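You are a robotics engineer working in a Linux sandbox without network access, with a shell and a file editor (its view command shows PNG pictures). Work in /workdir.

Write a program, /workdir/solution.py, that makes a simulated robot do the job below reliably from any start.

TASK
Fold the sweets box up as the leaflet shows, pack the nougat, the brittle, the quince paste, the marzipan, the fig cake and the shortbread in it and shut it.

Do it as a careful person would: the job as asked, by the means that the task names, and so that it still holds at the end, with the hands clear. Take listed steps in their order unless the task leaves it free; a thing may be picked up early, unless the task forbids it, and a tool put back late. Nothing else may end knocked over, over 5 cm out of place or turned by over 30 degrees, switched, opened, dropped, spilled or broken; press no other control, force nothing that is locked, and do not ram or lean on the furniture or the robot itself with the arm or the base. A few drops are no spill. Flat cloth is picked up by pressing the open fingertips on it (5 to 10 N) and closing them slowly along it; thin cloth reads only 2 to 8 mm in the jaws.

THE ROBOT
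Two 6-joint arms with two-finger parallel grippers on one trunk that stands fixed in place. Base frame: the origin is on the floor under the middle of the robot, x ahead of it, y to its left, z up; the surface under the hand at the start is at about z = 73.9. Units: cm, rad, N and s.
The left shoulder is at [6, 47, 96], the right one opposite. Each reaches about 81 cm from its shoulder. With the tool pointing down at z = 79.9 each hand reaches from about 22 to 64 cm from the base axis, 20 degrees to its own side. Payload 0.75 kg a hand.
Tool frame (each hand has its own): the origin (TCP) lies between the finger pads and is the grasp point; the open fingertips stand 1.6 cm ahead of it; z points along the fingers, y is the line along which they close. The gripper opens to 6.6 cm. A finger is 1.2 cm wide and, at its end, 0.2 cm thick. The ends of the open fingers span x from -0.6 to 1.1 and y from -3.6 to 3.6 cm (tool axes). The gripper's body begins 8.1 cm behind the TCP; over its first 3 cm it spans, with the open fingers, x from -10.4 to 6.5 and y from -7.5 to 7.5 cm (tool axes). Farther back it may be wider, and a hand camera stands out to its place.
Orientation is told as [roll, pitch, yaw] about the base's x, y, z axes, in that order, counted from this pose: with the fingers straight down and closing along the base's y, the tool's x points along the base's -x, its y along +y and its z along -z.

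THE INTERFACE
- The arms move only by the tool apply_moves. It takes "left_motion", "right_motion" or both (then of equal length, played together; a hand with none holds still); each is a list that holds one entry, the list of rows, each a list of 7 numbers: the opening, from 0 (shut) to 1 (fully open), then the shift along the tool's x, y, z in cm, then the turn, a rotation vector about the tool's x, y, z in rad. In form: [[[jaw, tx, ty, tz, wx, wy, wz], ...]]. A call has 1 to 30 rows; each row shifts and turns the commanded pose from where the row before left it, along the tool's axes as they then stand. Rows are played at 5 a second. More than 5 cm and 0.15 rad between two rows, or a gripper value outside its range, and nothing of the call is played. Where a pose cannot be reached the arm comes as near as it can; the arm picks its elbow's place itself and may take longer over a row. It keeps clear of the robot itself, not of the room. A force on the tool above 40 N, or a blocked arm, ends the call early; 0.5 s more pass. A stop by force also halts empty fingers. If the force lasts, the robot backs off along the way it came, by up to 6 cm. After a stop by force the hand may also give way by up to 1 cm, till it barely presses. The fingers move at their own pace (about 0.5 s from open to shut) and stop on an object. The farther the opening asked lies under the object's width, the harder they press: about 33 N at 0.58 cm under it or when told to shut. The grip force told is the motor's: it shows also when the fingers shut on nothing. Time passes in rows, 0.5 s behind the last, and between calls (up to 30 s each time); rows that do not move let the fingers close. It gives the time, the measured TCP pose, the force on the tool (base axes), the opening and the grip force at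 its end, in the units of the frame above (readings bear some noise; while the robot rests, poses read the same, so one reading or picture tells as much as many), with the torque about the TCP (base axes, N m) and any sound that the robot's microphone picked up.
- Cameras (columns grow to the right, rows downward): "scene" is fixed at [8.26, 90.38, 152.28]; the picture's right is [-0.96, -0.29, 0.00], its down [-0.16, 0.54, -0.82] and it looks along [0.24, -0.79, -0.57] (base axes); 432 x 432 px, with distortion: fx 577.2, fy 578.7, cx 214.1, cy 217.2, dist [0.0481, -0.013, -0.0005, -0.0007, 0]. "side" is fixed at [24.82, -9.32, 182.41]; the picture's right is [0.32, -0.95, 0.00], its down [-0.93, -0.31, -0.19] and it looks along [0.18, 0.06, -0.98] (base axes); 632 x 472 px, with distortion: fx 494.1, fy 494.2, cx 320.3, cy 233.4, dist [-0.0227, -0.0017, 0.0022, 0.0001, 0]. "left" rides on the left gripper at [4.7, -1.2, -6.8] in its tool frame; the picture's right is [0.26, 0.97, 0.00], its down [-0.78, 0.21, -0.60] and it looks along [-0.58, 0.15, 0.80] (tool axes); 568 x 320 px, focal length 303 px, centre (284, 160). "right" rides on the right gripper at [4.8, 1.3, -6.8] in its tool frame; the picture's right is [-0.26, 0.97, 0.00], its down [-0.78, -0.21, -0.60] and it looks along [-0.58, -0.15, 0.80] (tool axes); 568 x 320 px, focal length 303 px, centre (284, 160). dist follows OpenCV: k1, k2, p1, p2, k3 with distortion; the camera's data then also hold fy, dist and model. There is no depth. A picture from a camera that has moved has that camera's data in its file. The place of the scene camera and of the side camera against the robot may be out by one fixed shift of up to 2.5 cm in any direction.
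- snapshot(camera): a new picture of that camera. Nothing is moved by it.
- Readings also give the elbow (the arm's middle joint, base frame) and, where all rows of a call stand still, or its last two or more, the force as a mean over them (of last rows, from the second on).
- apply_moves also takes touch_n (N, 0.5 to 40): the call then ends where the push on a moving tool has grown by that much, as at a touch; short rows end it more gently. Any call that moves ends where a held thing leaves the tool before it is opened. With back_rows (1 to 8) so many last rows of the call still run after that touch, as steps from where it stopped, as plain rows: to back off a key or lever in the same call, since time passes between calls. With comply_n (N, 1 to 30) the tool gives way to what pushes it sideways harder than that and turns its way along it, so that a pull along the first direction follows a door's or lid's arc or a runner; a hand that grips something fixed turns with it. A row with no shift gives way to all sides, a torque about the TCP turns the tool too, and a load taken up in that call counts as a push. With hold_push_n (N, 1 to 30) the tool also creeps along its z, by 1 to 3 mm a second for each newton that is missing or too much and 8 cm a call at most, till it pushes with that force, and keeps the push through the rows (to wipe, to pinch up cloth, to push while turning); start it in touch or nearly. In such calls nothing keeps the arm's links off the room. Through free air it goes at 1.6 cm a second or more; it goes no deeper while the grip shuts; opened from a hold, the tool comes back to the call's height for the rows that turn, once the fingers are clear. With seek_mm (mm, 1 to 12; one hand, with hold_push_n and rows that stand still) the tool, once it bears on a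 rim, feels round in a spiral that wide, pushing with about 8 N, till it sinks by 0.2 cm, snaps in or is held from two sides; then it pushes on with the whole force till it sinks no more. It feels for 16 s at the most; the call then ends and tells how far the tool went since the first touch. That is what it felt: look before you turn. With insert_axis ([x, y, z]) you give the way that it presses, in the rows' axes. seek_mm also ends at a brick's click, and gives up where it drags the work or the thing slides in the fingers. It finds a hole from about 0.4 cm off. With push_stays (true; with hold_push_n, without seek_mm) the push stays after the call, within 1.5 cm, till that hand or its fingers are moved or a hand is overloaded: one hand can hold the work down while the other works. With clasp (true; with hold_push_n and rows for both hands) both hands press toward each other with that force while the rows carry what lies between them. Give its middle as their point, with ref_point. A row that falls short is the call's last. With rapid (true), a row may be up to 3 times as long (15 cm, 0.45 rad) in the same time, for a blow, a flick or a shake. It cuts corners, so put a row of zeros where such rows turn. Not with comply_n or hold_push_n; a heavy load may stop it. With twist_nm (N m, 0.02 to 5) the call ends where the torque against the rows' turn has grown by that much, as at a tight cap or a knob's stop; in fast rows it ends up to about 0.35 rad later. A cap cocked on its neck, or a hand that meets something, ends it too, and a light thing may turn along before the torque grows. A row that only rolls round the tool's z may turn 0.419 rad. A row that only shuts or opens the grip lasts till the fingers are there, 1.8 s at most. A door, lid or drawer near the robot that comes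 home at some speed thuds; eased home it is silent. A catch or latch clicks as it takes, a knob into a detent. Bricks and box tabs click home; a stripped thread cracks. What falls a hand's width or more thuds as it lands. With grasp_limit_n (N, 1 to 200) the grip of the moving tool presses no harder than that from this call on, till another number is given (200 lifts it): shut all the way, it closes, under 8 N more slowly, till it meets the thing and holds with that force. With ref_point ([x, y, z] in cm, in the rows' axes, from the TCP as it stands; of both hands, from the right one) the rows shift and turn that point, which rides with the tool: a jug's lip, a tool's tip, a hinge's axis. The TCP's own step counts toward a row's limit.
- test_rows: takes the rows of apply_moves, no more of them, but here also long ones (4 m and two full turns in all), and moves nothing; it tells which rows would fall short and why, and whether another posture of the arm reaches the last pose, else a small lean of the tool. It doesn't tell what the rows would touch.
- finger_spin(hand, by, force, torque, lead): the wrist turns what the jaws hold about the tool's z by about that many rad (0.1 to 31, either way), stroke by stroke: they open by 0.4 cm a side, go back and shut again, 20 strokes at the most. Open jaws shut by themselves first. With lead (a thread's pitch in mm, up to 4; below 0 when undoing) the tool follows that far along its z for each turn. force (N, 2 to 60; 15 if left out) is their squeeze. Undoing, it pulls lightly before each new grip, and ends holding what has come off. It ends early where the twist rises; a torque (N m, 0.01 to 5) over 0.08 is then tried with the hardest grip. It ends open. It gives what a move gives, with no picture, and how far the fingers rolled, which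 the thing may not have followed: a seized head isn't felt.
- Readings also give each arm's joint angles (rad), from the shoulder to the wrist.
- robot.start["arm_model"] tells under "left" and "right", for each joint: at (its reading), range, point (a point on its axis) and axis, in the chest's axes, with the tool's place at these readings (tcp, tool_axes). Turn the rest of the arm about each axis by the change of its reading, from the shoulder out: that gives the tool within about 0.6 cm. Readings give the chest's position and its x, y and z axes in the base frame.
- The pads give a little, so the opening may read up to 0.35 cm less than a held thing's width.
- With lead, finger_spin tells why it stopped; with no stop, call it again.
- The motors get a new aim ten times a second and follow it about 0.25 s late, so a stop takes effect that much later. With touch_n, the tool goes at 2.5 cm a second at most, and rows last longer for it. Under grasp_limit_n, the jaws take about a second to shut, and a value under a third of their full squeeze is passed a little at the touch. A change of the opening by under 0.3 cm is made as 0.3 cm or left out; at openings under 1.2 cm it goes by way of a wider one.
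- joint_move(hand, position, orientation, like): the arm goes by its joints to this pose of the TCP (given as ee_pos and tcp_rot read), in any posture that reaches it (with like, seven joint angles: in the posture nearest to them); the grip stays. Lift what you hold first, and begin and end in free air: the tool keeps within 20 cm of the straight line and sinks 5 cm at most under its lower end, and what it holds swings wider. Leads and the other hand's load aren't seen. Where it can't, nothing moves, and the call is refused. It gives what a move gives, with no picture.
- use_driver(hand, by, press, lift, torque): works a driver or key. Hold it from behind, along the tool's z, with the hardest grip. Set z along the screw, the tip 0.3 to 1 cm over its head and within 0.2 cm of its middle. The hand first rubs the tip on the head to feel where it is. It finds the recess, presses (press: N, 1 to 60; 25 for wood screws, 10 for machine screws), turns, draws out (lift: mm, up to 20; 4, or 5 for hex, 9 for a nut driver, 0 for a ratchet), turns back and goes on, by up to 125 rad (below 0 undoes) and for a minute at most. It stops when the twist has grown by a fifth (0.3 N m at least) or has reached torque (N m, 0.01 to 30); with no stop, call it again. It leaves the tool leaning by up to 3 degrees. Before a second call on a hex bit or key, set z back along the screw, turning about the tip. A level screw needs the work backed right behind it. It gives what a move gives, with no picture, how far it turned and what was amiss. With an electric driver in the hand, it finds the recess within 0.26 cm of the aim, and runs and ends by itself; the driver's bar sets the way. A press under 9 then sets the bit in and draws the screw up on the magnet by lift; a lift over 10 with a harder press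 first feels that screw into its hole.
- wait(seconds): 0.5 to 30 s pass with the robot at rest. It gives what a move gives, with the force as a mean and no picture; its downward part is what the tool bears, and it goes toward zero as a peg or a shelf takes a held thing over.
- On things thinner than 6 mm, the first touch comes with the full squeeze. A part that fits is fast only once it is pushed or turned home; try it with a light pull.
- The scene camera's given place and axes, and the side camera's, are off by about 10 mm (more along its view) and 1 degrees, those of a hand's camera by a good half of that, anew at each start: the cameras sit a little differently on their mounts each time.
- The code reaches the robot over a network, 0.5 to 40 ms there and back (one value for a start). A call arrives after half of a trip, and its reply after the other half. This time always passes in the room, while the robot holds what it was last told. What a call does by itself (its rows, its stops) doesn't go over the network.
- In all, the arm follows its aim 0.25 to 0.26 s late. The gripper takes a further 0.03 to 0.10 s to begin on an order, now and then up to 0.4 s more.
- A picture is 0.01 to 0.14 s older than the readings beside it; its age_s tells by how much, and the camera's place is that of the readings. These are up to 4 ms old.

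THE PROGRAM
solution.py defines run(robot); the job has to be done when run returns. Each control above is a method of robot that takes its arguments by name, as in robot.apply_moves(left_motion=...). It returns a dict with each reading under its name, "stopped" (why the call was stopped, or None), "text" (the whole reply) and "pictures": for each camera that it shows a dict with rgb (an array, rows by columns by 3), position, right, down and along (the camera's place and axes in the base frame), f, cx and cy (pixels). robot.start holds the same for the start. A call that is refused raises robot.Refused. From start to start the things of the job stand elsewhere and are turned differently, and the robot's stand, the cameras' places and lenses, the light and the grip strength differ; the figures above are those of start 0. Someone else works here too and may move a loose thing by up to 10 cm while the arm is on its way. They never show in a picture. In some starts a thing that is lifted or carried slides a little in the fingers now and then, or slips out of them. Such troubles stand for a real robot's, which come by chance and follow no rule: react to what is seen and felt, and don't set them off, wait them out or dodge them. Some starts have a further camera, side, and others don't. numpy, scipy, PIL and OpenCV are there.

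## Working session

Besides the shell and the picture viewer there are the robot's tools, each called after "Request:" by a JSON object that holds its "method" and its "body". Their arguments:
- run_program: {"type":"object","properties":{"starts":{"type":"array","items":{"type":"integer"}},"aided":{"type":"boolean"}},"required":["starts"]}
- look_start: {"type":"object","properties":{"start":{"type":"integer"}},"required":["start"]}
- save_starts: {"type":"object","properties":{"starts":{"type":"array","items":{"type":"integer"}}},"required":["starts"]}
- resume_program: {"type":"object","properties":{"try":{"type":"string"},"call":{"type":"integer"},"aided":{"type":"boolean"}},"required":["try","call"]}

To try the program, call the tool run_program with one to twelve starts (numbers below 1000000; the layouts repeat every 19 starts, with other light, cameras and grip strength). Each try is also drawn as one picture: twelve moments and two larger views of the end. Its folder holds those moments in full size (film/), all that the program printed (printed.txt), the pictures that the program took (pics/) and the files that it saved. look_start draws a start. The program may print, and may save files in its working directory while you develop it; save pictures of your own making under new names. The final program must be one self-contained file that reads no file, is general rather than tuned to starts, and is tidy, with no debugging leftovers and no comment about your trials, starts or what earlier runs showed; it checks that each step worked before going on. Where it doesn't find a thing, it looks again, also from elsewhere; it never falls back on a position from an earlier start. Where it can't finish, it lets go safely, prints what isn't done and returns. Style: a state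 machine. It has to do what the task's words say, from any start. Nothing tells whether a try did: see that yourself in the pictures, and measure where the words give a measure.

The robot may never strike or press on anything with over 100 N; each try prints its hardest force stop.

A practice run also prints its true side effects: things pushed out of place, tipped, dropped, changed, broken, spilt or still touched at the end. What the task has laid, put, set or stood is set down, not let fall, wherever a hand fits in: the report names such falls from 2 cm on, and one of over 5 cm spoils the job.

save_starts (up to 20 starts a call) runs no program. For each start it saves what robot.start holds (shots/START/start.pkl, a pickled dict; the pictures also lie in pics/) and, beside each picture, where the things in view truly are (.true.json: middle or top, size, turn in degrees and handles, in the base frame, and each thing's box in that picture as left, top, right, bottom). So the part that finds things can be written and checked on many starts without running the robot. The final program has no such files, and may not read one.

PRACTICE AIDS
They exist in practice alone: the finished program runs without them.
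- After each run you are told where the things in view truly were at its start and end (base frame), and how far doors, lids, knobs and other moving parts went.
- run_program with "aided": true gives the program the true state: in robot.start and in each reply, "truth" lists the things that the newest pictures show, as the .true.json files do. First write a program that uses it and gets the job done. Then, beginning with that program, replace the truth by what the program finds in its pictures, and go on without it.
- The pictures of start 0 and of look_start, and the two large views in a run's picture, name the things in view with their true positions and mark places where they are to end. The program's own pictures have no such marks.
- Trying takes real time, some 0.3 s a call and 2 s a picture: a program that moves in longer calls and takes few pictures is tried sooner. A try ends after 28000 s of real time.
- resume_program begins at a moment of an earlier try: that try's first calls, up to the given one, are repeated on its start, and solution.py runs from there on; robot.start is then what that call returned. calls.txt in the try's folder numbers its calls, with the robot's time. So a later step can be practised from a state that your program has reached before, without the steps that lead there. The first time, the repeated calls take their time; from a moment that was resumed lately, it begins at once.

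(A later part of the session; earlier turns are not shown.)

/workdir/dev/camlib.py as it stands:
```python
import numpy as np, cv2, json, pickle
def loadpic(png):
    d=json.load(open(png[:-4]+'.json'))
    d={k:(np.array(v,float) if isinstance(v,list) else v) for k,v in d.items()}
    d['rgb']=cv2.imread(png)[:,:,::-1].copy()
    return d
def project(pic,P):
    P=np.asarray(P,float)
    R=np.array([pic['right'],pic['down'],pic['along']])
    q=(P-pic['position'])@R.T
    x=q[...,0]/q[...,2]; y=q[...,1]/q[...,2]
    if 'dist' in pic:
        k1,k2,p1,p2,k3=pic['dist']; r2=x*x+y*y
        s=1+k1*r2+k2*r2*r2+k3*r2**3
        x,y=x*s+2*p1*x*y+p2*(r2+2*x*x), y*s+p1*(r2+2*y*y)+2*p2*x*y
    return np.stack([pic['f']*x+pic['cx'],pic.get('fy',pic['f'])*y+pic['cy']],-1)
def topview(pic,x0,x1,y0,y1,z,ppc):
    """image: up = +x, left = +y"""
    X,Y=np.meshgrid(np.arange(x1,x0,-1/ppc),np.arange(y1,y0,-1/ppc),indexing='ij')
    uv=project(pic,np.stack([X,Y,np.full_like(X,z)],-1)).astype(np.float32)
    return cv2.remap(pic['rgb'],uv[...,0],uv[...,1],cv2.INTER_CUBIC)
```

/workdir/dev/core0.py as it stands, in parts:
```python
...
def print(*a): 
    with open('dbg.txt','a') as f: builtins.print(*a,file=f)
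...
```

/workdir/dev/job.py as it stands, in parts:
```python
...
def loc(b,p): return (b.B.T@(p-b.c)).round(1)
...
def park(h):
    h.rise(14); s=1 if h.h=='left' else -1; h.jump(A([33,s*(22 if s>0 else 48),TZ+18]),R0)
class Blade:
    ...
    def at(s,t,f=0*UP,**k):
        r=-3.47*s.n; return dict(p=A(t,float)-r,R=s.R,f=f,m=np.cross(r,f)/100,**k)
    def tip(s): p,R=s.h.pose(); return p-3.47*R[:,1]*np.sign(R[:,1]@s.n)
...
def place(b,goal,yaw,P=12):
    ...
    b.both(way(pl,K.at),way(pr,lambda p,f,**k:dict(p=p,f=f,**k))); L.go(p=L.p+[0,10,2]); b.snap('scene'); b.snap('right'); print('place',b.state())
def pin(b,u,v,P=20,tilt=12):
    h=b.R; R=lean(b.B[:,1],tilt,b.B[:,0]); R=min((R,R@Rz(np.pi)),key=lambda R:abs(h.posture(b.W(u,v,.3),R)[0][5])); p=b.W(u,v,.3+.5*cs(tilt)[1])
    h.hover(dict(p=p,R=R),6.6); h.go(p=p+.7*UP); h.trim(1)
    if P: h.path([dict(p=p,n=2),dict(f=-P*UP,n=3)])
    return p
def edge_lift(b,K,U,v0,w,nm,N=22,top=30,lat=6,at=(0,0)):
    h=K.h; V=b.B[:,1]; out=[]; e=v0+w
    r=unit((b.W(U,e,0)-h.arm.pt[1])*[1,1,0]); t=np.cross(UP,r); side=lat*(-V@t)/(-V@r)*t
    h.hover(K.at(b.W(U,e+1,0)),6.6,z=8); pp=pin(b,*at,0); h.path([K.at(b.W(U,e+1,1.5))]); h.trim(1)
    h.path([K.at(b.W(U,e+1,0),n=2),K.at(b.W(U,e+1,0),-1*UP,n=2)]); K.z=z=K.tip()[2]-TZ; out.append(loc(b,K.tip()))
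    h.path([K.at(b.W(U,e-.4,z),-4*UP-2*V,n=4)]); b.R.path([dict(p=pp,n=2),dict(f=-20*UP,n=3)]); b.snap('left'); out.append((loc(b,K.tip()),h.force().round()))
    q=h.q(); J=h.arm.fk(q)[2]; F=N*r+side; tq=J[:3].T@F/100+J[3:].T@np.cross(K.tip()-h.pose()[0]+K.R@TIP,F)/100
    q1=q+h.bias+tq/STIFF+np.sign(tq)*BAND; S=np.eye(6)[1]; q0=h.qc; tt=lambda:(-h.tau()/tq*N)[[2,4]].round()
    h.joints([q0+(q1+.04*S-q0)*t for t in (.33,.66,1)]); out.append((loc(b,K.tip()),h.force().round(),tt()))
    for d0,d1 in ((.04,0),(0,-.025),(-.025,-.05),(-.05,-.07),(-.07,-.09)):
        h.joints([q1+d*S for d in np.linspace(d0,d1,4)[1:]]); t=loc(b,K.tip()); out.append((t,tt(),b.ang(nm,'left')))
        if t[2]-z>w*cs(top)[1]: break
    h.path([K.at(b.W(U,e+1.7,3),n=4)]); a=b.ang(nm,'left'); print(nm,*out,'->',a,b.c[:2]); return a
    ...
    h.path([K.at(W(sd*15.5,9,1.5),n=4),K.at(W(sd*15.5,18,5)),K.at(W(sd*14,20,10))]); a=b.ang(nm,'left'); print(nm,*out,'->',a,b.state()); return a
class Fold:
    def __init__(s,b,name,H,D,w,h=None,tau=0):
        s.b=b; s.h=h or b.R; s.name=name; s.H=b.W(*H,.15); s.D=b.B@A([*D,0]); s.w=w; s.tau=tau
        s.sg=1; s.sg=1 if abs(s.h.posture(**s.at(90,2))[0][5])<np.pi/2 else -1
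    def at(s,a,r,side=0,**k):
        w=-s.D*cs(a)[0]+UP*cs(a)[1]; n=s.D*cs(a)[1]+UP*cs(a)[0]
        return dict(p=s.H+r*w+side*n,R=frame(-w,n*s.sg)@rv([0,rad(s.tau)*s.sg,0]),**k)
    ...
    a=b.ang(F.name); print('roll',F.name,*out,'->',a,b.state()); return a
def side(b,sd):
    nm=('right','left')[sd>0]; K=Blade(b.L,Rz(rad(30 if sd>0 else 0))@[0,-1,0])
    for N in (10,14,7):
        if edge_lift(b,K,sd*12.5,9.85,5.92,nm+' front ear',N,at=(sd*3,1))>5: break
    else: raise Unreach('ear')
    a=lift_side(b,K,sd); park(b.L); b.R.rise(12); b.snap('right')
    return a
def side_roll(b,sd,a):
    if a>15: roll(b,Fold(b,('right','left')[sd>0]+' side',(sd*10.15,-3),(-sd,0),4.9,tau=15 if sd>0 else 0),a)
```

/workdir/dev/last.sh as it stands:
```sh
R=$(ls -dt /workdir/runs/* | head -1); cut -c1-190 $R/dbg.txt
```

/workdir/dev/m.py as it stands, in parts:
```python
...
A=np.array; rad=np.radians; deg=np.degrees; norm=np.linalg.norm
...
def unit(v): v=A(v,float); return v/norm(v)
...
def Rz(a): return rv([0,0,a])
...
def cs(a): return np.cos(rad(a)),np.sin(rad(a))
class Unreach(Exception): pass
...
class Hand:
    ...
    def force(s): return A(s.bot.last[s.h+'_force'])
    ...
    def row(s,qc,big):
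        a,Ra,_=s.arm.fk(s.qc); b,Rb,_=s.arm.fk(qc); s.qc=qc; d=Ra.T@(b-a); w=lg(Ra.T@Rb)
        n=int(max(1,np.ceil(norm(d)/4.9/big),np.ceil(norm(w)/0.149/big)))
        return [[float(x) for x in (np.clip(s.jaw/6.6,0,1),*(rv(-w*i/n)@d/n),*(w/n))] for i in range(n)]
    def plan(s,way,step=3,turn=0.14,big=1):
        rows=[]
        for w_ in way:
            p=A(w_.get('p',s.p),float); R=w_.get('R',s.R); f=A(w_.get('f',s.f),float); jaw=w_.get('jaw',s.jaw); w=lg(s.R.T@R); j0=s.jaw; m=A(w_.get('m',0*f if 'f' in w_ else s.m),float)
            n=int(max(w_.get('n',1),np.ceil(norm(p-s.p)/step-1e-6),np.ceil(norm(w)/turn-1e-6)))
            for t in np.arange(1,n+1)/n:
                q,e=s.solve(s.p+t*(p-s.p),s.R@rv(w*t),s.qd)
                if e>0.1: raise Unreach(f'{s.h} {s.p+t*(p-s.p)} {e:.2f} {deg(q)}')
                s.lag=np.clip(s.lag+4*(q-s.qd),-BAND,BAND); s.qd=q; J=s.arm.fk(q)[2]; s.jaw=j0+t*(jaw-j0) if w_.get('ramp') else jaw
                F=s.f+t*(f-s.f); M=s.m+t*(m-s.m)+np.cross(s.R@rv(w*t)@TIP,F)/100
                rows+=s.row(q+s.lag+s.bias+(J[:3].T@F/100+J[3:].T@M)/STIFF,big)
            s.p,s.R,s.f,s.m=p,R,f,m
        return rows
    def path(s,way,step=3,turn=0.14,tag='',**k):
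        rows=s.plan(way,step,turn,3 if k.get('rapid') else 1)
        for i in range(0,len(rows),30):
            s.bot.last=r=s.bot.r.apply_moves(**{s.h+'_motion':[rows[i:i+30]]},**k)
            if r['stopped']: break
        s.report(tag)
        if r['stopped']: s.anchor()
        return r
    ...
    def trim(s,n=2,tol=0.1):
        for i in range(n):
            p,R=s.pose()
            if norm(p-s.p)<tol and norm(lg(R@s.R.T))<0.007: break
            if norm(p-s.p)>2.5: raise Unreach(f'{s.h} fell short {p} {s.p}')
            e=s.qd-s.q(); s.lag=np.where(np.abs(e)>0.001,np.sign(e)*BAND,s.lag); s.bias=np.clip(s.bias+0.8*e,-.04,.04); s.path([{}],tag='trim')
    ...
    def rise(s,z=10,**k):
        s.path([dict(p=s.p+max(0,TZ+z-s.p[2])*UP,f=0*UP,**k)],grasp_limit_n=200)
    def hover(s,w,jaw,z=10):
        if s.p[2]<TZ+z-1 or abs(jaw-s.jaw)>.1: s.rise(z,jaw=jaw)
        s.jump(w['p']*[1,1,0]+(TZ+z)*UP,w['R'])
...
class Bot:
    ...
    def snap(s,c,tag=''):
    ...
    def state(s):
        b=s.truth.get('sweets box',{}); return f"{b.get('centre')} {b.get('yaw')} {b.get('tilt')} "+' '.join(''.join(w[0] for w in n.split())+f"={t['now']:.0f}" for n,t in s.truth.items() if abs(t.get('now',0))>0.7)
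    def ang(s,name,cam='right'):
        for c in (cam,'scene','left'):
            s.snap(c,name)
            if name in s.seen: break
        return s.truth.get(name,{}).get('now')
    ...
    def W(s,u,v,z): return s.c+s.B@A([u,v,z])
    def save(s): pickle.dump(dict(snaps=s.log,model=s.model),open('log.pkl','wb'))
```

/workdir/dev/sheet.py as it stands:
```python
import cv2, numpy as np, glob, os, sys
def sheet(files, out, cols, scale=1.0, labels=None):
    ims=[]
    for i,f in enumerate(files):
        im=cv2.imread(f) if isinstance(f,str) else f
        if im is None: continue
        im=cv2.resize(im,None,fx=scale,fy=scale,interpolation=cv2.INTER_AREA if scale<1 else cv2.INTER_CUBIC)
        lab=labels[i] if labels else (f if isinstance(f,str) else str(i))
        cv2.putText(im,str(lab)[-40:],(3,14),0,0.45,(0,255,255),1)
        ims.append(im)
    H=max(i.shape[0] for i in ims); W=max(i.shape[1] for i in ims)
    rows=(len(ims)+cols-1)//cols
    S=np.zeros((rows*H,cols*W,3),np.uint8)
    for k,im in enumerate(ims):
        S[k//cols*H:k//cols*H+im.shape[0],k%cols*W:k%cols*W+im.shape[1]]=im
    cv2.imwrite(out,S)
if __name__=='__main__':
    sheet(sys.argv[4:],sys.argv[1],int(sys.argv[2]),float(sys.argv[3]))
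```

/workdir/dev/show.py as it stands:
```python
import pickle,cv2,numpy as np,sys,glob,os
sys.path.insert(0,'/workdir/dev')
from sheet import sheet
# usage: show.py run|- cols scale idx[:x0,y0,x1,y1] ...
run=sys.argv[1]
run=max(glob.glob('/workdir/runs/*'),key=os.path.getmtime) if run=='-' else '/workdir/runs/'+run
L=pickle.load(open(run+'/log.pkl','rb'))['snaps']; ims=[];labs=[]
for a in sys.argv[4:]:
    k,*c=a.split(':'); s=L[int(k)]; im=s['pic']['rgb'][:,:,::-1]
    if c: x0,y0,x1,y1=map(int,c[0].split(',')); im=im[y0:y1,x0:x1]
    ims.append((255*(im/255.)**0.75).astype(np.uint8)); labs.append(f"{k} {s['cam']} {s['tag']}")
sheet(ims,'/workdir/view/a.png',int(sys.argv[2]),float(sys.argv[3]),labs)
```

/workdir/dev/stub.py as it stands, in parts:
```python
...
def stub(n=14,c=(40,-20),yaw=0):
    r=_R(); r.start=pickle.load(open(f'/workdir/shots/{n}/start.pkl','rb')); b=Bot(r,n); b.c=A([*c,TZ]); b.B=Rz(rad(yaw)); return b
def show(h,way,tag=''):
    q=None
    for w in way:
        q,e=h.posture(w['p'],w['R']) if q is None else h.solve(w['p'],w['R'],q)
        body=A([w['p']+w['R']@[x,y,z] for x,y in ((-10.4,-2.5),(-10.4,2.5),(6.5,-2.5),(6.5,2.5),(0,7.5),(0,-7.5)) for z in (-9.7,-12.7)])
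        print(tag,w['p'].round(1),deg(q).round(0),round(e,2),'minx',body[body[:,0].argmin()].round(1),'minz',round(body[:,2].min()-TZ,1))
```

View /workdir/start0/pics/000_side.png

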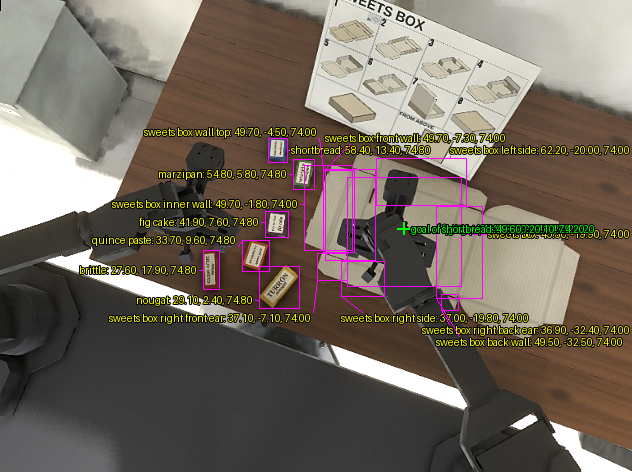

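View /workdir/start0/pics/000_scene.png

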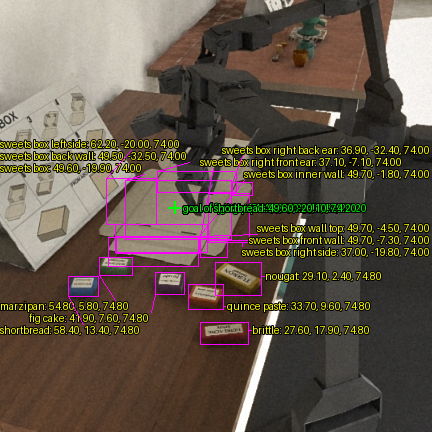

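```bash
cd /workdir; ls runs | tail -8; cat shots/0/pics/000_side.true.json | head -c 5000; ls shots/0/pics; cat dev/layouts.py; cat dev/blankfit.py
```

```text
039_start17
040_start17
041_start17
042_start17
043_start17
044_start17
045_start17
046_start17
{"time_s": 0.0, "things": [{"name": "sweets box", "centre": [49.6, -19.9, 74.0], "size": [20.3, 20.3, 0.3], "yaw": 180.0, "tilt": 0, "foot_top_z": [73.9, 74.2], "box": [347, 177, 461, 286]}, {"name": "nougat", "centre": [29.1, 2.4, 74.8], "size": [9.0, 3.8, 1.8], "yaw": -20.0, "tilt": 0, "foot_top_z": [73.9, 75.7], "box": [259, 266, 299, 308]}, {"name": "sweets box inside", "top": [49.6, -20.1, 74.2], "size": [17.6, 16.6], "yaw": 180.0}, {"name": "brittle", "centre": [27.6, 17.9, 74.8], "size": [8.5, 3.0, 1.8], "yaw": 23.0, "tilt": 0, "foot_top_z": [73.9, 75.7], "box": [203, 250, 219, 289]}, {"name": "quince paste", "centre": [33.7, 9.6, 74.8], "size": [6.0, 4.2, 1.9], "yaw": 2.0, "tilt": 0, "foot_top_z": [73.9, 75.8], "box": [242, 240, 269, 271]}, {"name": "marzipan", "centre": [54.8, 5.8, 74.8], "size": [6.2, 3.6, 1.9], "yaw": 9.0, "tilt": 0, "foot_top_z": [73.9, 75.8], "box": [293, 159, 314, 189]}, {"name": "fig cake", "centre": [41.9, 7.6, 74.8], "size": [5.2, 4.4, 1.9], "yaw": 12.0, "tilt": 0, "foot_top_z": [73.9, 75.8], "box": [265, 211, 288, 237]}, {"name": "shortbread", "centre": [58.4, 13.4, 74.8], "size": [5.0, 4.0, 1.9], "yaw": 16.0, "tilt": 0, "foot_top_z": [73.9, 75.8], "box": [268, 138, 287, 162]}, {"name": "sweets box right side", "centre": [37.0, -19.8, 74.0], "moves": "turns", "axis": [0.0, 1.0, 0.0], "pivot": [39.5, -19.9, 74.0], "now": 0.0, "shut_open": [90.0, 0.0], "box": [341, 261, 384, 296]}, {"name": "sweets box right front ear", "centre": [37.1, -7.1, 74.0], "handles": [[37.5, -4.8, 74.0]], "moves":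 "turns", "axis": [1.0, 0.0, 0.0], "pivot": [37.0, -10.0, 74.0], "now": -0.0, "shut_open": [90.0, 0.0], "box": [317, 253, 347, 280]}, {"name": "sweets box front wall", "centre": [49.7, -7.3, 74.0], "moves": "turns", "axis": [1.0, 0.0, 0.0], "pivot": [49.7, -9.7, 74.0], "now": -0.0, "shut_open": [90.0, 0.0], "box": [325, 169, 375, 260]}, {"name": "sweets box wall top", "centre": [49.7, -4.5, 74.0], "moves": "turns", "axis": [1.0, 0.0, 0.0], "pivot": [49.7, -4.8, 74.0], "now": -0.0, "shut_open": [90.0, 0.0], "box": [323, 170, 354, 252]}, {"name": "sweets box right back ear", "centre": [36.9, -32.4, 74.0], "handles": [[37.4, -34.5, 74.0]], "moves": "turns", "axis": [-1.0, 0.0, 0.0], "pivot": [36.9, -29.7, 74.0], "now": 0.0, "shut_open": [90.0, 0.0], "box": [441, 294, 458, 310]}, {"name": "sweets box inner wall", "centre": [49.7, -1.8, 74.0], "handles": [[49.7, -0.1, 74.0]], "moves": "turns", "axis": [1.0, 0.0, 0.0], "pivot": [49.7, -4.2, 74.0], "now": 0.0, "shut_open": [90.0, 0.0], "box": [304, 165, 352, 250]}, {"name": "sweets box back wall", "centre": [49.5, -32.5, 74.0], "moves": "turns", "axis": [-1.0, 0.0, 0.0], "pivot": [49.6, -30.1, 74.0], "now": -0.0, "shut_open": [90.0, 0.0], "box": [436, 206, 482, 298]}, {"name": "sweets box left side", "centre": [62.2, -20.0, 74.0], "moves": "turns", "axis": [0.0, -1.0, 0.0], "pivot": [59.8, -20.0, 74.0], "now": 0.0, "shut_open": [90.0, 0.0], "box": [376, 158, 466, 205]}]}000_left.json
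000_left.png
000_left.true.json
000_right.json
000_right.png
000_right.true.json
000_scene.json
000_scene.png
000_scene.true.json
000_side.json
000_side.png
000_side.true.json
import sys; sys.path.insert(0,'/workdir/dev')
from camlib import *; from sheet import sheet
import glob,os
ims=[]
for s in range(19):
    T={}
    for f in glob.glob(f'shots/{s}/pics/*.true.json'):
        for t in json.load(open(f))['things']: T[t['name']]=t
    b=T['sweets box']; f=f'shots/{s}/pics/000_side.png'
    sw=[t for n,t in T.items() if not n.startswith('sweets')]
    low=sorted((round(t['centre'][1]-abs(np.sin(np.radians(t['yaw'])))*t['size'][0]/2-abs(np.cos(np.radians(t['yaw'])))*t['size'][1]/2),round(t['centre'][0])) for t in sw)
    print(s,b['centre'][:2],(b['yaw']%360)-180,os.path.exists(f),'lowest sweets (y,x)',low[:3],'max x',max(t['centre'][0] for t in sw))
    if not os.path.exists(f): f=f'shots/{s}/pics/000_scene.png'
    im=topview(loadpic(f),10,90,-80,45,73.9,3)[:,:,::-1].copy()
    for x in range(20,90,20): cv2.line(im,(0,(90-x)*3),(375,(90-x)*3),(0,255,255),1)
    for y in range(-60,45,20): cv2.line(im,((45-y)*3,0),((45-y)*3,240),(0,255,255) if y else (0,0,255),1)
    ims.append(im)
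sheet(ims,'view/a.png',4,1.0,[str(i) for i in range(19)])
import pickle,cv2,numpy as np,sys
sys.path.insert(0,'/workdir/dev')
from core0 import Rof,rv,lg,A,unit,Rz,Arm,IDX
from scipy.optimize import least_squares
from scipy.ndimage import map_coordinates
from sheet import sheet
np.set_printoptions(precision=2,suppress=True,linewidth=200)
mounts=pickle.load(open('/workdir/dev/mounts.pkl','rb'))
# half outline (u>0), card on the left when walking along; each row: start, end
SEG=A([[0,20.3,4.0,20.3],[4.2,20.65,7.2,20.65],[7.6,20.3,9.85,20.3],[9.85,20.3,9.85,15.9],
 [10.5,15.75,13.9,15.75],[13.9,15.75,14.9,13.9],[14.9,13.9,14.9,10.1],[15.05,9.8,15.05,-9.8],[14.9,-10.1,14.9,-13.5],[14.9,-13.5,13.9,-15.4],[13.9,-15.4,10.5,-15.4],
 [10.2,-15.8,11.6,-16.6],[11.6,-16.6,13.0,-18.4],[13.0,-18.4,13.8,-20.3],[13.8,-20.5,13.8,-32.3],[13.8,-32.3,9.9,-33.7],[9.2,-34.6,8.1,-38.5],[8.1,-38.5,0,-38.5],
 [7.5,9.3,4.0,9.3],[4.0,9.75,7.5,9.75],[10.2,15.0,10.2,10.2],[10.5,10.2,10.5,15.0],[10.1,-10.2,10.1,-15.0],[10.5,-15.0,10.5,-10.2]])
SEG[18]=[4.0,9.3,7.5,9.3]; SEG[19]=[7.5,9.75,4.0,9.75]
def samples(SEG,step=0.5):
    out=[]
    for k,s in enumerate(SEG):
        L=np.hypot(*(s[2:]-s[:2])); n=max(2,int(L/step))
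        for t in (np.arange(n)+.5)/n:
            for sg in(1,-1): out.append((k,t,sg))
    return A(out)
SM=samples(SEG); K=SM[:,0].astype(int)
def pts(SEG):
    s=SEG[K]; p=s[:,:2]+SM[:,1:2]*(s[:,2:]-s[:,:2]); d=s[:,2:]-s[:,:2]; n=np.c_[-d[:,1],d[:,0]]/np.linalg.norm(d,axis=1)[:,None]
    m=np.c_[SM[:,2],np.ones(len(SM))]
    return np.c_[p*m,0*K],np.c_[n*m,0*K]
def proj(pos,R,P,f=303.4):
    q=(P-pos)@R.T; return q[:,:2]/np.maximum(q[:,2:],.5)*f+[283.5,159.5]
def fmask(mt,o):
    M=np.zeros((320,568),np.uint8)
    for sg in(-1,1):
        V=A([[-.5,0,1.6],[.5,0,1.6],[.5,.17,1.6],[-3,.6,-5.5],[1.9,3.4,-5.5],[2.4,0.5,-5.5],[-3,3.4,-5.5],[2,2,-3],[2.8,3.4,-4.5]]); V[:,1]=sg*(V[:,1]+o/2)
        cv2.fillConvexPoly(M,cv2.convexHull(proj(*mt,V).astype(np.int32)),1)
    return cv2.dilate(M,np.ones((7,7)))
def search(im,M,pos,R,P,N,rng):
    uv=proj(pos,R,P); T=np.cross(N,[0,0,1]); t=proj(pos,R,P+T*.1)-uv; n=np.c_[t[:,1],-t[:,0]]; n/=np.linalg.norm(n,axis=1)[:,None]+1e-9
    n*=np.sign(((proj(pos,R,P+N*.1)-uv)*n).sum(1))[:,None]
    ts=np.arange(-rng,rng+.1,.5); X=uv[:,None]+ts[None,:,None]*n[:,None]
    pr=map_coordinates(im,[X[...,1],X[...,0]],order=1,mode='nearest'); bad=map_coordinates(M,[X[...,1],X[...,0]],order=0,cval=1)
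    g=-np.gradient(pr,axis=1)*(bad==0); i=np.argmax(g[:,1:-1]*(1-0.3*np.abs(ts[1:-1])/rng),1)+1; r=np.arange(len(P))
    off=0.5*(g[r,i-1]-g[r,i+1])/(g[r,i-1]-2*g[r,i]+g[r,i+1]-1e-6)
    ok=(g[r,i]>3)&(bad[:,len(ts)//2]==0)&(((P-pos)@R[2])>3)
    return ok,uv+(ts[i]+.5*np.clip(off,-1,1))[:,None]*n,n
V=[]
for run in ('005_start17','005_start14','005_start1'):
    D=pickle.load(open(f'/workdir/runs/{run}/log.pkl','rb')); T={k:t for s in D['snaps'] for k,t in s['truth'].items()}
    c=A(T['sweets box']['centre']); d=A(T['sweets box inner wall']['centre'])-T['sweets box lid flap']['centre']; yaw=np.arctan2(-d[0],d[1]); c[2]=74.2; B=Rz(yaw)
    for s in D['snaps']:
        if s['tag']!='cal': continue
        h=s['cam']; mt=mounts[run+h]; Rt=Rof(s['read'][h+'_tcp_rot']); pt=A(s['read'][h+'_ee_pos'])
        im=cv2.GaussianBlur(s['pic']['rgb'].astype(np.float32)[:,:,1],(0,0),0.8)
        V.append(dict(run=run,h=h,s=s,mt=mt,im=im,M=fmask(mt,6.6),pos=B.T@(pt+Rt@mt[0]-c),R=mt[1]@Rt.T@B,B=B,c=c,model=D['model'][h],tip=B.T@(pt-c)))
def cam(v,x): Q=rv(x[3:]); return v['tip']+Q@(v['pos']-v['tip'])+x[:3],v['R']@Q.T
def fit(v,x,ranges,P,N):
    for rng in ranges:
        ok,obs,n=search(v['im'],v['M'],*cam(v,x),P,N,rng)
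        if rng>6: ok&=K<18
        f=lambda x:np.r_[((proj(*cam(v,x),P[ok])-obs[ok])*n[ok]).sum(1),x/A([.7,.7,.7,.06,.06,.06])*max(1,rng/4)]
        sol=least_squares(f,x,loss='cauchy',f_scale=max(.5,rng/6),max_nfev=8); x=sol.x
    v.update(x=x,ok=ok,obs=obs,n=n,r=sol.fun[:-6]); return (np.abs(sol.fun[:-6])<1.5).sum()
P,N=pts(SEG); rs=np.random.default_rng(0)
for v in V:
    best=[(fit(v,np.r_[0,0,0,rs.normal(size=3)*.05*(i>0)],(36,24,16,10,6,4),P,N),v['x']) for i in range(3)]
    fit(v,max(best,key=lambda b:b[0])[1],(4,3),P,N)
S0=SEG.copy(); Nn=S0[:,2:]-S0[:,:2]; Nn=np.c_[-Nn[:,1],Nn[:,0]]/np.linalg.norm(Nn,axis=1)[:,None]
for it in range(8):
    rows=[];rhs=[]
    for v in V:
        ok=v['ok']; 
        if ok.sum()<30 or np.median(np.abs(v['r']))>1: continue
        a=((proj(*cam(v,v['x']),(P+N*.01)[ok])-proj(*cam(v,v['x']),P[ok]))*v['n'][ok]).sum(1)/.01; w=1/np.sqrt(1+v['r']**2)
        J=np.zeros((ok.sum(),2*len(SEG))); r=np.arange(ok.sum()); J[r,2*K[ok]]=a*(1-SM[ok,1])*w; J[r,2*K[ok]+1]=a*SM[ok,1]*w; rows.append(J); rhs.append(-v['r']*w)
    J=np.vstack(rows); d=np.linalg.solve(J.T@J+30*np.eye(J.shape[1]),J.T@np.concatenate(rhs)).reshape(-1,2)
    SEG[:,:2]+=d[:,:1]*Nn; SEG[:,2:]+=d[:,1:]*Nn; P,N=pts(SEG)
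    for v in V: fit(v,v['x'],(5,3),P,N)
print(SEG); print(np.round([np.median(np.abs(v['r'])) for v in V],2))
out=[]
for v in V:
    pos,R=cam(v,v['x']); Rt=(v['mt'][1].T@R@v['B'].T).T; pt=v['B']@pos+v['c']-Rt@v['mt'][0]
    Jn=np.array([(((proj(*cam(v,v['x']+1e-4*e),P[v['ok']])-proj(pos,R,P[v['ok']]))*v['n'][v['ok']]).sum(1))/1e-4 for e in np.eye(6)]).T
    out.append(dict(run=v['run'],h=v['h'],read=v['s']['read'],p=pt,R=Rt,n=v['ok'].sum(),med=np.median(np.abs(v['r'])),model=v['model'],H=Jn.T@Jn,B=v['B']))
pickle.dump(out,open('/workdir/dev/trueposes.pkl','wb'))
ims=[]
for v in V[::12]:
    im=v['s']['pic']['rgb'][:,:,::-1].copy()
    for p in proj(*cam(v,v['x']),P)[v['ok']]: cv2.circle(im,tuple(p.round().astype(int)),1,(0,0,255),-1)
    ims.append(im)
sheet(ims,'/workdir/view/a.png',3)
```

```bash
cd /workdir
cat >> dev/job.py <<'E'
def lpin(b,u,v,P=12,lam=40):
    h=b.L; p=b.W(u,v,.3); K=Blade(h,unit((p-h.arm.pt[1])*[1,1,0]),lam)
    h.hover(K.at(p),6.6); h.path([K.at(p+UP)]); h.trim(1); h.path([K.at(p,n=2),K.at(p,-P*UP,n=3)])
def flift(b,K,E,w,nm,N,top,first=False,down=3):
    h=K.h; d=K.P; cam=h.h
    if first: h.hover(K.at(E-d),6.6,z=8)
    h.path([K.at(E-d+1.2*UP)]); h.trim(1)
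    h.path([K.at(E-d,n=2),K.at(E-d,-down*UP,n=2),K.at(E+.2*d,-down*UP+2*d,n=3),K.at(E+.2*d,-down*UP+4*d,n=2)]); T=K.tip(); a0=b.ang(nm,cam)
    h.path([K.at(T,-down*UP+N*d,n=3)]+[K.at(T+w*(1-cs(a)[0])*d+w*cs(a)[1]*UP,N*(d*cs(a)[0]-UP*cs(a)[1]),n=2) for a in np.linspace(0,top,int(top/7)+2)]+[{}])
    t=K.tip()-T; a=b.ang(nm,cam); o=' '.join(f'{b.truth[n]["now"]:.0f}' for n in ('wall top','front wall') if nm=='inner wall' and n in b.truth)
    h.path([K.at(K.tip()-.3*d,n=3),K.at(T-1.2*d+2*UP)])
    print(nm,'N',N,'T',round((T-E)@d,2),round(T[2]-TZ,2),'a0',a0,'tip',round(t@d,2),round(t[2],2),'a',a,o); return a
E
cat > solution.py <<'E'
import sys; sys.path.insert(0,'/workdir/dev')
from job import *
def run(robot):
    b=Bot(robot,17); b.snap('scene'); b.snap('right'); V=b.B[:,1]
    try:
        pin(b,5,0)
        K=Blade(b.L,-V,20)
        for i,N in enumerate((8,12,16,12)): flift(b,K,b.W(12.3,15.77,0),5.9,'left front ear',N,14,i==0)
        for i,N in enumerate((8,12,16,12)): flift(b,K,b.W(0,20.37,0),7,'inner wall',N,14,i==0)
        b.R.rise(12); park(b.R); b.snap('scene'); lpin(b,8,13)
        K=Blade(b.R,V,20)
        for i,N in enumerate((4,6,9,6)): flift(b,K,b.W(12.9,-15.45,0),5.6,'left back ear',N,14,i==0)
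    except Unreach as e: print('FAIL',e)
    finally: b.snap('scene'); print(b.state()); b.save()
E
```

```text
(no output)
```

Request:
{"method": "resume_program", "body": {"try": "044_start17", "call": 12, "aided": true}}

```text
start 17: the program ran to its end; ended at 26 s after 11 calls; force stops 0; side effects: sweets box is still touched; picture: runs/047_start17/film.png
truly, at the start (base frame, cm): sweets box middle [41.2, -15.1, 74.0], turned -179.0 degrees; nougat middle [28.4, 10.8, 74.8], turned 5.0 degrees; sweets box inside top [41.2, -15.3, 74.2], turned -179.0 degrees; brittle middle [29.3, 21.3, 74.8], turned -24.0 degrees; quince paste middle [39.0, 9.9, 74.8], turned -4.0 degrees; marzipan middle [40.4, 23.0, 74.8], turned -30.0 degrees; fig cake middle [56.7, 9.2, 74.8], turned 20.0 degrees; shortbread middle [48.5, 11.5, 74.8], turned 36.0 degrees; sweets box inner wall middle [40.9, 3.0, 74.0], turned to 0.0 degrees (shut 90.0, open 0.0); sweets box right side middle [28.6, -15.4, 74.0], turned to 0.0 degrees (shut 90.0, open 0.0); sweets box wall top middle [40.9, 0.3, 74.0], turned to -0.0 degrees (shut 90.0, open 0.0); sweets box right front ear middle [28.4, -2.6, 74.0], turned to -0.0 degrees (shut 90.0, open 0.0); sweets box front wall middle [41.0, -2.5, 74.0], turned to -0.0 degrees (shut 90.0, open 0.0); sweets box right back ear middle [28.8, -27.9, 74.0], turned to 0.0 degrees (shut 90.0, open 0.0); sweets box back wall middle [41.4, -27.8, 74.0], turned to -0.0 degrees (shut 90.0, open 0.0); sweets box left side middle [53.8, -14.9, 74.0], turned to 0.0 degrees (shut 90.0, open 0.0)
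truly, at the end (base frame, cm): sweets box middle [34.7, -23.7, 74.0], turned -167.0 degrees; nougat middle [28.4, 10.8, 74.8], turned 5.0 degrees; sweets box inside top [34.7, -23.8, 74.2], turned -167.0 degrees; brittle middle [29.3, 21.3, 74.8], turned -24.0 degrees; quince paste middle [39.0, 9.9, 74.8], turned -4.0 degrees; marzipan middle [40.4, 23.0, 74.8], turned -30.0 degrees; fig cake middle [56.7, 9.2, 74.8], turned 20.0 degrees; shortbread middle [48.5, 11.5, 74.8], turned 36.0 degrees; sweets box left front ear middle [44.0, -8.3, 74.1], turned to 0.0 degrees (shut 90.0, open 0.0); sweets box left side middle [46.9, -20.7, 74.1], turned to 0.0 degrees (shut 90.0, open 0.0); sweets box front wall middle [31.7, -11.4, 74.1], turned to 0.0 degrees (shut 90.0, open 0.0); sweets box wall top middle [31.1, -8.7, 74.1], turned to 0.2 degrees (shut 90.0, open 0.0); sweets box back wall middle [37.6, -35.9, 74.0], turned to 0.0 degrees (shut 90.0, open 0.0); sweets box inner wall middle [30.5, -6.0, 74.1], turned to -0.0 degrees (shut 90.0, open 0.0); sweets box left back ear middle [49.8, -33.0, 74.1], turned to 0.0 degrees (shut 90.0, open 0.0); sweets box right side middle [22.4, -26.6, 74.1], turned to 0.0 degrees (shut 90.0, open 0.0)
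truly, parts that move: sweets box inner wall turns from 90 (shut) to 0 (open) degrees: 0 at the start, 0 to 0 on the way, -0 at the end; sweets box right side turns from 90 (shut) to 0 (open) degrees: 0 at the start, 0 to 0 on the way, 0 at the end; sweets box wall top turns from 90 (shut) to 0 (open) degrees: -0 at the start, -0 to 0.2 on the way, 0.2 at the end; sweets box right front ear turns from 90 (shut) to 0 (open) degrees: -0 at the start, -0 to -0 on the way, -0 at the end; sweets box front wall turns from 90 (shut) to 0 (open) degrees: -0 at the start, -0 to -0 on the way, 0 at the end; sweets box right back ear turns from 90 (shut) to 0 (open) degrees: 0 at the start, 0 to 0 on the way, 0 at the end; sweets box back wall turns from 90 (shut) to 0 (open) degrees: -0 at the start, -0 to -0 on the way, 0 at the end; sweets box left side turns from 90 (shut) to 0 (open) degrees: 0 at the start, 0 to 0 on the way, 0 at the end
FAIL left [43.64 -8.1  75.09] 2.25 [53.96 68.67 28.67  8.98 59.55 63.42]
[34.7, -23.7, 74.0] -167.0 0
```

```bash
cd /workdir; cat dev/stub.py; cat > /tmp/t.py <<'E'
import sys; sys.path.insert(0,'/workdir/dev')
from job import *; from stub import *
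b=stub(); b.c=A([34.7,-23.7,TZ]); b.B=Rz(rad(13)); V=b.B[:,1]
for lam in (20,25,30,35):
    K=Blade(b.L,-V,lam); show(b.L,K.at(b.W(12.3,15.2,0))); show(b.L,K.at(b.W(0,20,0)))
K=Blade(b.R,V,20); show(b.R,K.at(b.W(12.9,-15.4,0)))
E
python3 /tmp/t.py
```

```text
import sys; sys.path.insert(0,'/workdir/dev')
from m import *
import m as _m
_m.dbg=lambda *a:None
class _R: pass
def stub(n=14,c=(40,-20),yaw=0):
    r=_R(); r.start=pickle.load(open(f'/workdir/shots/{n}/start.pkl','rb')); b=Bot(r,n); b.c=A([*c,TZ]); b.B=Rz(rad(yaw)); return b
def show(h,way,tag=''):
    q=None
    for w in way:
        q,e=h.posture(w['p'],w['R']) if q is None else h.solve(w['p'],w['R'],q)
        body=A([w['p']+w['R']@[x,y,z] for x,y in ((-10.4,-2.5),(-10.4,2.5),(6.5,-2.5),(6.5,2.5),(0,7.5),(0,-7.5)) for z in (-9.7,-12.7)])
        print(tag,w['p'].round(1),deg(q).round(0),round(e,2),'minx',body[body[:,0].argmin()].round(1),'minz',round(body[:,2].min()-TZ,1))Traceback (most recent call last):
  File "/tmp/t.py", line 5, in <module>
    K=Blade(b.L,-V,lam); show(b.L,K.at(b.W(12.3,15.2,0))); show(b.L,K.at(b.W(0,20,0)))
                         ~~~~^^^^^^^^^^^^^^^^^^^^^^^^^^^^
  File "/workdir/dev/stub.py", line 11, in show
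    q,e=h.posture(w['p'],w['R']) if q is None else h.solve(w['p'],w['R'],q)
                  ~^^^^^
TypeError: string indices must be integers, not 'str'
```

```bash
cd /workdir; cat > /tmp/t.py <<'E'
import sys; sys.path.insert(0,'/workdir/dev')
from job import *; from stub import *
b=stub(17); b.c=A([34.7,-23.7,TZ]); b.B=Rz(rad(13)); V=b.B[:,1]
for lam in (20,25,30,35):
    K=Blade(b.L,-V,lam); show(b.L,[K.at(b.W(12.3,15.2,0))],lam); show(b.L,[K.at(b.W(0,20,0))])
K=Blade(b.R,V,20); show(b.R,[K.at(b.W(12.9,-15.4,0))])
E
python3 /tmp/t.py
```

```text
20 [44.  -9.3 75.1] [54. 69.  4.  8. 82. 67.] 15.25 minx [36.2 -4.2 86.2] minz 7.7
 [30.9 -7.4 75.1] [65. 49. 72.  7. 36. 72.] 0.0 minx [23.1 -2.3 86.2] minz 7.7
25 [44.  -9.2 75.4] [54. 68. 34. 12. 52. 61.] 0.0 minx [35.9 -3.2 85.8] minz 7.1
 [30.9 -7.3 75.4] [64. 46. 79. 11. 28. 67.] 0.0 minx [22.9 -1.3 85.8] minz 7.1
30 [43.9 -9.1 75.6] [53. 62. 47. 18. 41. 55.] 0.0 minx [35.7 -2.2 85.4] minz 6.4
 [30.9 -7.1 75.6] [64. 44. 84. 18. 20. 60.] 0.0 minx [22.6 -0.3 85.4] minz 6.4
35 [43.9 -8.9 75.9] [52. 59. 56. 25. 33. 47.] 0.0 minx [35.5 -1.3 84.9] minz 5.6
 [30.8 -7.  75.9] [63. 43. 90. 32. 13. 47.] 0.0 minx [22.4  0.6 84.9] minz 5.6
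 [ 50.  -32.6  75.1] [  9.  40.  91.  26.  54. -22.] 0.0 minx [ 43.9 -35.   85.1] minz 7.7
```

```bash
cd /workdir; cat > solution.py <<'E'
import sys; sys.path.insert(0,'/workdir/dev')
from job import *
def run(robot):
    b=Bot(robot,17); b.snap('scene'); b.snap('right'); V=b.B[:,1]
    try:
        pin(b,5,0)
        K=Blade(b.L,-V,28)
        for i,N in enumerate((8,12,16,12)): flift(b,K,b.W(12.3,15.77,0),5.9,'left front ear',N,14,i==0)
        K=Blade(b.L,-V,20)
        for i,N in enumerate((8,12,16,12)): flift(b,K,b.W(0,20.37,0),7,'inner wall',N,14,i==0)
        b.R.rise(12); park(b.R); b.snap('scene'); lpin(b,8,13)
        K=Blade(b.R,V,20)
        for i,N in enumerate((4,6,9,6)): flift(b,K,b.W(12.9,-15.45,0),5.6,'left back ear',N,14,i==0)
    except Unreach as e: print('FAIL',e)
    finally: b.snap('scene'); print(b.state()); b.save()
E
```

```text
(no output)
```

Request:
{"method": "resume_program", "body": {"try": "044_start17", "call": 12, "aided": true}}

```text
start 17: the program ran to its end; ended at 40 s after 25 calls; force stops 1, the hardest at 40 N; side effects: sweets box is still touched; picture: runs/048_start17/film.png
truly, at the start (base frame, cm): sweets box middle [41.2, -15.1, 74.0], turned -179.0 degrees; nougat middle [28.4, 10.8, 74.8], turned 5.0 degrees; sweets box inside top [41.2, -15.3, 74.2], turned -179.0 degrees; brittle middle [29.3, 21.3, 74.8], turned -24.0 degrees; quince paste middle [39.0, 9.9, 74.8], turned -4.0 degrees; marzipan middle [40.4, 23.0, 74.8], turned -30.0 degrees; fig cake middle [56.7, 9.2, 74.8], turned 20.0 degrees; shortbread middle [48.5, 11.5, 74.8], turned 36.0 degrees; sweets box inner wall middle [40.9, 3.0, 74.0], turned to 0.0 degrees (shut 90.0, open 0.0); sweets box right side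 middle [28.6, -15.4, 74.0], turned to 0.0 degrees (shut 90.0, open 0.0); sweets box wall top middle [40.9, 0.3, 74.0], turned to -0.0 degrees (shut 90.0, open 0.0); sweets box right front ear middle [28.4, -2.6, 74.0], turned to -0.0 degrees (shut 90.0, open 0.0); sweets box front wall middle [41.0, -2.5, 74.0], turned to -0.0 degrees (shut 90.0, open 0.0); sweets box right back ear middle [28.8, -27.9, 74.0], turned to 0.0 degrees (shut 90.0, open 0.0); sweets box back wall middle [41.4, -27.8, 74.0], turned to -0.0 degrees (shut 90.0, open 0.0); sweets box left side middle [53.8, -14.9, 74.0], turned to 0.0 degrees (shut 90.0, open 0.0)
truly, at the end (base frame, cm): sweets box middle [35.0, -24.5, 74.0], turned -170.0 degrees; nougat middle [28.4, 10.8, 74.8], turned 5.0 degrees; sweets box inside top [35.0, -24.6, 74.2], turned -170.0 degrees; brittle middle [29.3, 21.3, 74.8], turned -24.0 degrees; quince paste middle [39.0, 9.9, 74.8], turned -4.0 degrees; marzipan middle [40.4, 23.0, 74.8], turned -30.0 degrees; fig cake middle [56.7, 9.2, 74.8], turned 20.0 degrees; shortbread middle [48.5, 11.5, 74.8], turned 36.0 degrees; sweets box left front ear middle [45.1, -9.7, 74.3], turned to 4.3 degrees (shut 90.0, open 0.0); sweets box left side middle [47.4, -22.2, 74.1], turned to 0.1 degrees (shut 90.0, open 0.0); sweets box wall top middle [32.2, -9.3, 74.1], turned to 0.2 degrees (shut 90.0, open 0.0); sweets box front wall middle [32.7, -12.1, 74.1], turned to 0.0 degrees (shut 90.0, open 0.0); sweets box back wall middle [37.2, -36.9, 74.0], turned to 0.0 degrees (shut 90.0, open 0.0); sweets box inner wall middle [31.7, -6.6, 74.1], turned to -0.0 degrees (shut 90.0, open 0.0); sweets box left back ear middle [49.6, -34.6, 74.1], turned to 0.0 degrees (shut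 90.0, open 0.0); sweets box right side middle [22.6, -26.7, 74.1], turned to 0.0 degrees (shut 90.0, open 0.0)
truly, parts that move: sweets box inner wall turns from 90 (shut) to 0 (open) degrees: 0 at the start, 0 to 0 on the way, -0 at the end; sweets box right side turns from 90 (shut) to 0 (open) degrees: 0 at the start, 0 to 0 on the way, 0 at the end; sweets box wall top turns from 90 (shut) to 0 (open) degrees: -0 at the start, -0 to 0.2 on the way, 0.2 at the end; sweets box right front ear turns from 90 (shut) to 0 (open) degrees: -0 at the start, -0 to -0 on the way, -0 at the end; sweets box front wall turns from 90 (shut) to 0 (open) degrees: -0 at the start, -0 to -0 on the way, 0 at the end; sweets box right back ear turns from 90 (shut) to 0 (open) degrees: 0 at the start, 0 to 0 on the way, 0 at the end; sweets box back wall turns from 90 (shut) to 0 (open) degrees: -0 at the start, -0 to -0 on the way, 0 at the end; sweets box left side turns from 90 (shut) to 0 (open) degrees: 0 at the start, 0 to 0.1 on the way, 0.1 at the end
left front ear N 8 T 0.07 -0.13 a0 -0.0 tip 0.41 0.33 a 2.6 
left front ear N 12 T -0.11 -0.09 a0 1.3 tip 0.54 0.5 a 9.6 
FAIL left [44.72 -9.85 75.53] 0.15 [53.08 68.67 33.58 14.24 49.52 59.29]
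[35.0, -24.5, 74.0] -170.0 0 lfe=4
```

```bash
cd /workdir; bash dev/last.sh; python3 dev/show.py - 2 1.0 3 5 
```

```text
     snap 0 scene  [34.7, -23.7, 74.1] -167.0 0 
     snap 1 right  [34.7, -23.7, 74.1] -167.0 0 
 16.0 r  [ 40.  -44.9  84.4] e [0.2 0.  0.5] [ 0.1 -0.7 -0.1] F [-0. -0. -4.] -2 j 6.59 0.0
 17.9 r jump [ 39.2 -22.8  83.1] e [-0.4 -0.3 -0.8] [-0.8  1.2 -0.2] F [-4. -2.  0.] -1 j 6.59 0.1
 19.1 r  [ 39.  -22.9  74.4] e [-0.6 -0.4 -0.6] [-0.6  1.   0.2] F [ 1. -0.  4.] -2 j 6.58 0.0
 19.9 r trim [ 39.6 -22.5  74.7] e [ 0.   0.1 -0.3] [-0.   0.4 -0.6] F [ 1. -0. -3.] -3 j 6.59 0.1
 21.5 r  [ 39.7 -22.4  74.3] e [ 0.2  0.2 -0. ] [-0.8 -0.7  0.5] F [ 0.  4. 28.] 0 j 6.56 0.1
 23.2 l jump [43.2 -7.  80.3] e [-0.3  0.5 -1.6] [ 1.1  0.9 -0.1] F [-6.  7.  1.] 27 j 6.59 0.0
 24.1 l  [43.  -6.9 75.4] e [-0.5  0.6 -1.4] [ 1.2  1.1 -0.1] F [-1.  2.  6.] 26 j 6.59 0.1
 24.9 l trim [43.6 -7.5 76.6] e [ 0.1  0.  -0.2] [ 0.2  0.  -0. ] F [-2.  2. -1.] 27 j 6.59 0.0
 27.2 l  [44.2 -8.4 75.4] e [ 0.5  0.2 -0.1] [-0.   0.4  0.8] F [-2.  9.  9.] 30 j 6.59 0.0
     snap 2 left left front ear [34.7, -23.9, 74.0] -167.0 0 
 30.2 l  [44.5 -8.8 75.8] e [ 0.3 -0.1 -1. ] [-1.6  1.3  1.3] F [ 7.  1. -4.] 31 j 6.59 0.6
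     snap 3 left left front ear [34.8, -24.1, 74.0] -168.0 0 lfe=3
 31.6 l  [43.5 -7.3 76.2] e [-0.4 -0.  -1.2] [ 0.8  0.8 -0.1] F [ 8. -9. -2.] 31 j 6.59 0.0
 32.3 l  [44.  -7.9 76.2] e [ 0.   0.2 -0.5] [0.3 0.2 0.1] F [-6.  8.  1.] 29 j 6.59 0.1
 33.1 l trim [44.1 -8.2 76.9] e [ 0.1 -0.1  0.1] [ 0.3 -0.1  0.3] F [-3.  3. -2.] 30 j 6.59 0.2
 35.4 l  [44.5 -8.9 75.4] e [ 0.2  0.4 -0.1] [0.5 0.8 0.9] F [-11.  21.  10.] 32 j 6.59 0.3
     snap 4 left left front ear [34.9, -24.2, 74.0] -168.0 0 lfe=1
 36.7 l  [44.5 -9.4 76. ] e [ 0.1 -0.3 -0.8] [-2.   1.2  1.2] F [-6.  8.  0.] 3 j 6.59 0.0 stopped in row 4 (right hand): the force on the tool passed its limit at 40 N (the readings are fro
     snap 5 left left front ear [34.9, -24.5, 74.0] -169.0 0 lfe=10
 38.1 l  [44.5 -8.2 77.7] e [ 0.3 -0.4  0.2] [-0.3 -0.6 -0. ] F [  8. -10.  -2.] 3 j 6.59 0.1
 38.8 l  [45.2 -8.7 77.6] e [ 0.7 -0.1  0.8] [-0.7 -0.9  0.5] F [-6.  8.  1.] 2 j 6.59 0.1
 39.6 l trim [44.6 -8.8 77. ] e [ 0.2 -0.1  0.2] [-0.6  0.  -0.2] F [-2.  3.  1.] 2 j 6.59 0.1
     snap 6 scene  [35.0, -24.5, 74.0] -170.0 0 lfe=4
```

```bash
cd /workdir
python3 - <<'E'
s=open('dev/m.py').read()
s=s.replace("rows+=s.row(q+s.lag+s.bias+(J","rows+=s.row(q+s.lag+s.bias+w_.get('dq',0)+(J")
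open('dev/m.py','w').write(s)
s=open('dev/job.py').read()
s=s[:s.index('def edge_lift')]+s[s.index('class Fold'):s.index('def side(b,sd)')]+s[s.index('def side_roll'):s.index('def flift')]
s=s.replace("def pin(b,u,v,P=20,","def pin(b,u,v,P=14,")
s+='''
SH=np.eye(6)[1]
def flift(b,K,E,w,nm,N=12,top=35,first=False,down=3):
    h=K.h; d=K.P; cam=h.h
    if first: h.hover(K.at(E-d),6.6,z=8)
    h.path([K.at(E-1.2*d+1.2*UP)]); h.trim(1)
    h.path([K.at(E-1.2*d,n=2),K.at(E-1.2*d,-down*UP,n=2),K.at(E+.1*d,-down*UP+2*d,n=3),K.at(E+.1*d,-down*UP+3*d,n=2)]); T=K.tip(); K.z=T[2]-TZ
    T-=d*max(0,(T-E)@d-.3)
    h.path([K.at(T,-down*UP+N*d,n=3)]+[K.at(T+w*(1-cs(a)[0])*d+w*cs(a)[1]*UP,N*(1-a/90)*(d*cs(a)[0]-UP*cs(a)[1]),dq=-.012*SH) for a in np.linspace(0,top,8)]+[dict(dq=-.012*SH)])
    t=K.tip()-T; a=b.ang(nm,cam); p=K.tip()
    h.path([K.at(p-.5*d,n=3),K.at(E-1.5*d+(p[2]-TZ)*UP,n=2)]); r=b.ang(nm,cam)
    print(nm,'N',N,'T',round((T-E)@d,2),round(T[2]-TZ,2),'tip',round(t@d,2),round(t[2],2),'a',a,'rest',r); return r
def lift_side(b,K,sd,z,top=75):
    h=b.L; V=b.B[:,1]; nm=('right','left')[sd>0]+' side'; U=sd*13.6; out=[]; c,B=b.c+z*UP,b.B; W=lambda *p:c+B@p
    h.path([K.at(W(U,17.2,2.5)),K.at(W(U,17,1))]); h.trim(1); h.path([K.at(W(U,17,0),n=2),K.at(W(U,17,0),-2*UP,n=2)]); out.append(loc(b,K.tip()))
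    h.path([K.at(W(U,v,0),-d*UP-f*V) for v,f,d in ((14,1,2),(11,1,2),(10,3,2),(8.8,4,0))],step=1); out.append((loc(b,K.tip()),h.force().round(),b.ang(nm,'left')))
    for rng in ((10,40),(45,top)):
        h.path([K.at(W(sd*(10.15+3.6*cs(a)[0]+.5*cs(a)[1]),8.6,3.6*cs(a)[1]-.6*cs(a)[0]),-2*V+min(7,.2*a)*(UP*cs(a)[0]-.6*sd*B[:,0]*cs(a)[1]),dq=-.01*SH) for a in np.arange(rng[0],rng[1]+1,10)]); out.append((loc(b,K.tip()),h.force().round(),b.ang(nm,'left')))
    h.path([K.at(W(sd*15.5,9,1.5),n=4),K.at(W(sd*15.5,18,5)),K.at(W(sd*14,20,10))]); a=b.ang(nm,'left'); print(nm,*out,'->',a,b.state()); return a
def side(b,sd):
    nm=('right','left')[sd>0]; V=b.B[:,1]; K=Blade(b.L,-V,33 if sd>0 else 25); pin(b,sd*4,1)
    for i in range(3):
        if flift(b,K,b.W(sd*12.3,15.77,0),5.9,nm+' front ear',first=i==0)>2.5: break
    else: raise Unreach('ear')
    a=lift_side(b,Blade(b.L,-V,48),sd,K.z); park(b.L); b.R.rise(12); b.snap('right')
    return a
'''
open('dev/job.py','w').write(s)
E
cat > solution.py <<'E'
import sys; sys.path.insert(0,'/workdir/dev')
from job import *
def run(robot):
    b=Bot(robot,17); b.snap('scene'); b.snap('right')
    try:
        a=side(b,1)
        place(b,(44,-22),0); park(b.L); side_roll(b,1,a); side_roll(b,-1,side(b,-1))
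    except Unreach as e: print('FAIL',e)
    finally: b.snap('scene'); b.save()
E
python3 -c "
import sys; sys.path.insert(0,'dev'); import job"
```

```text
(no output)
```

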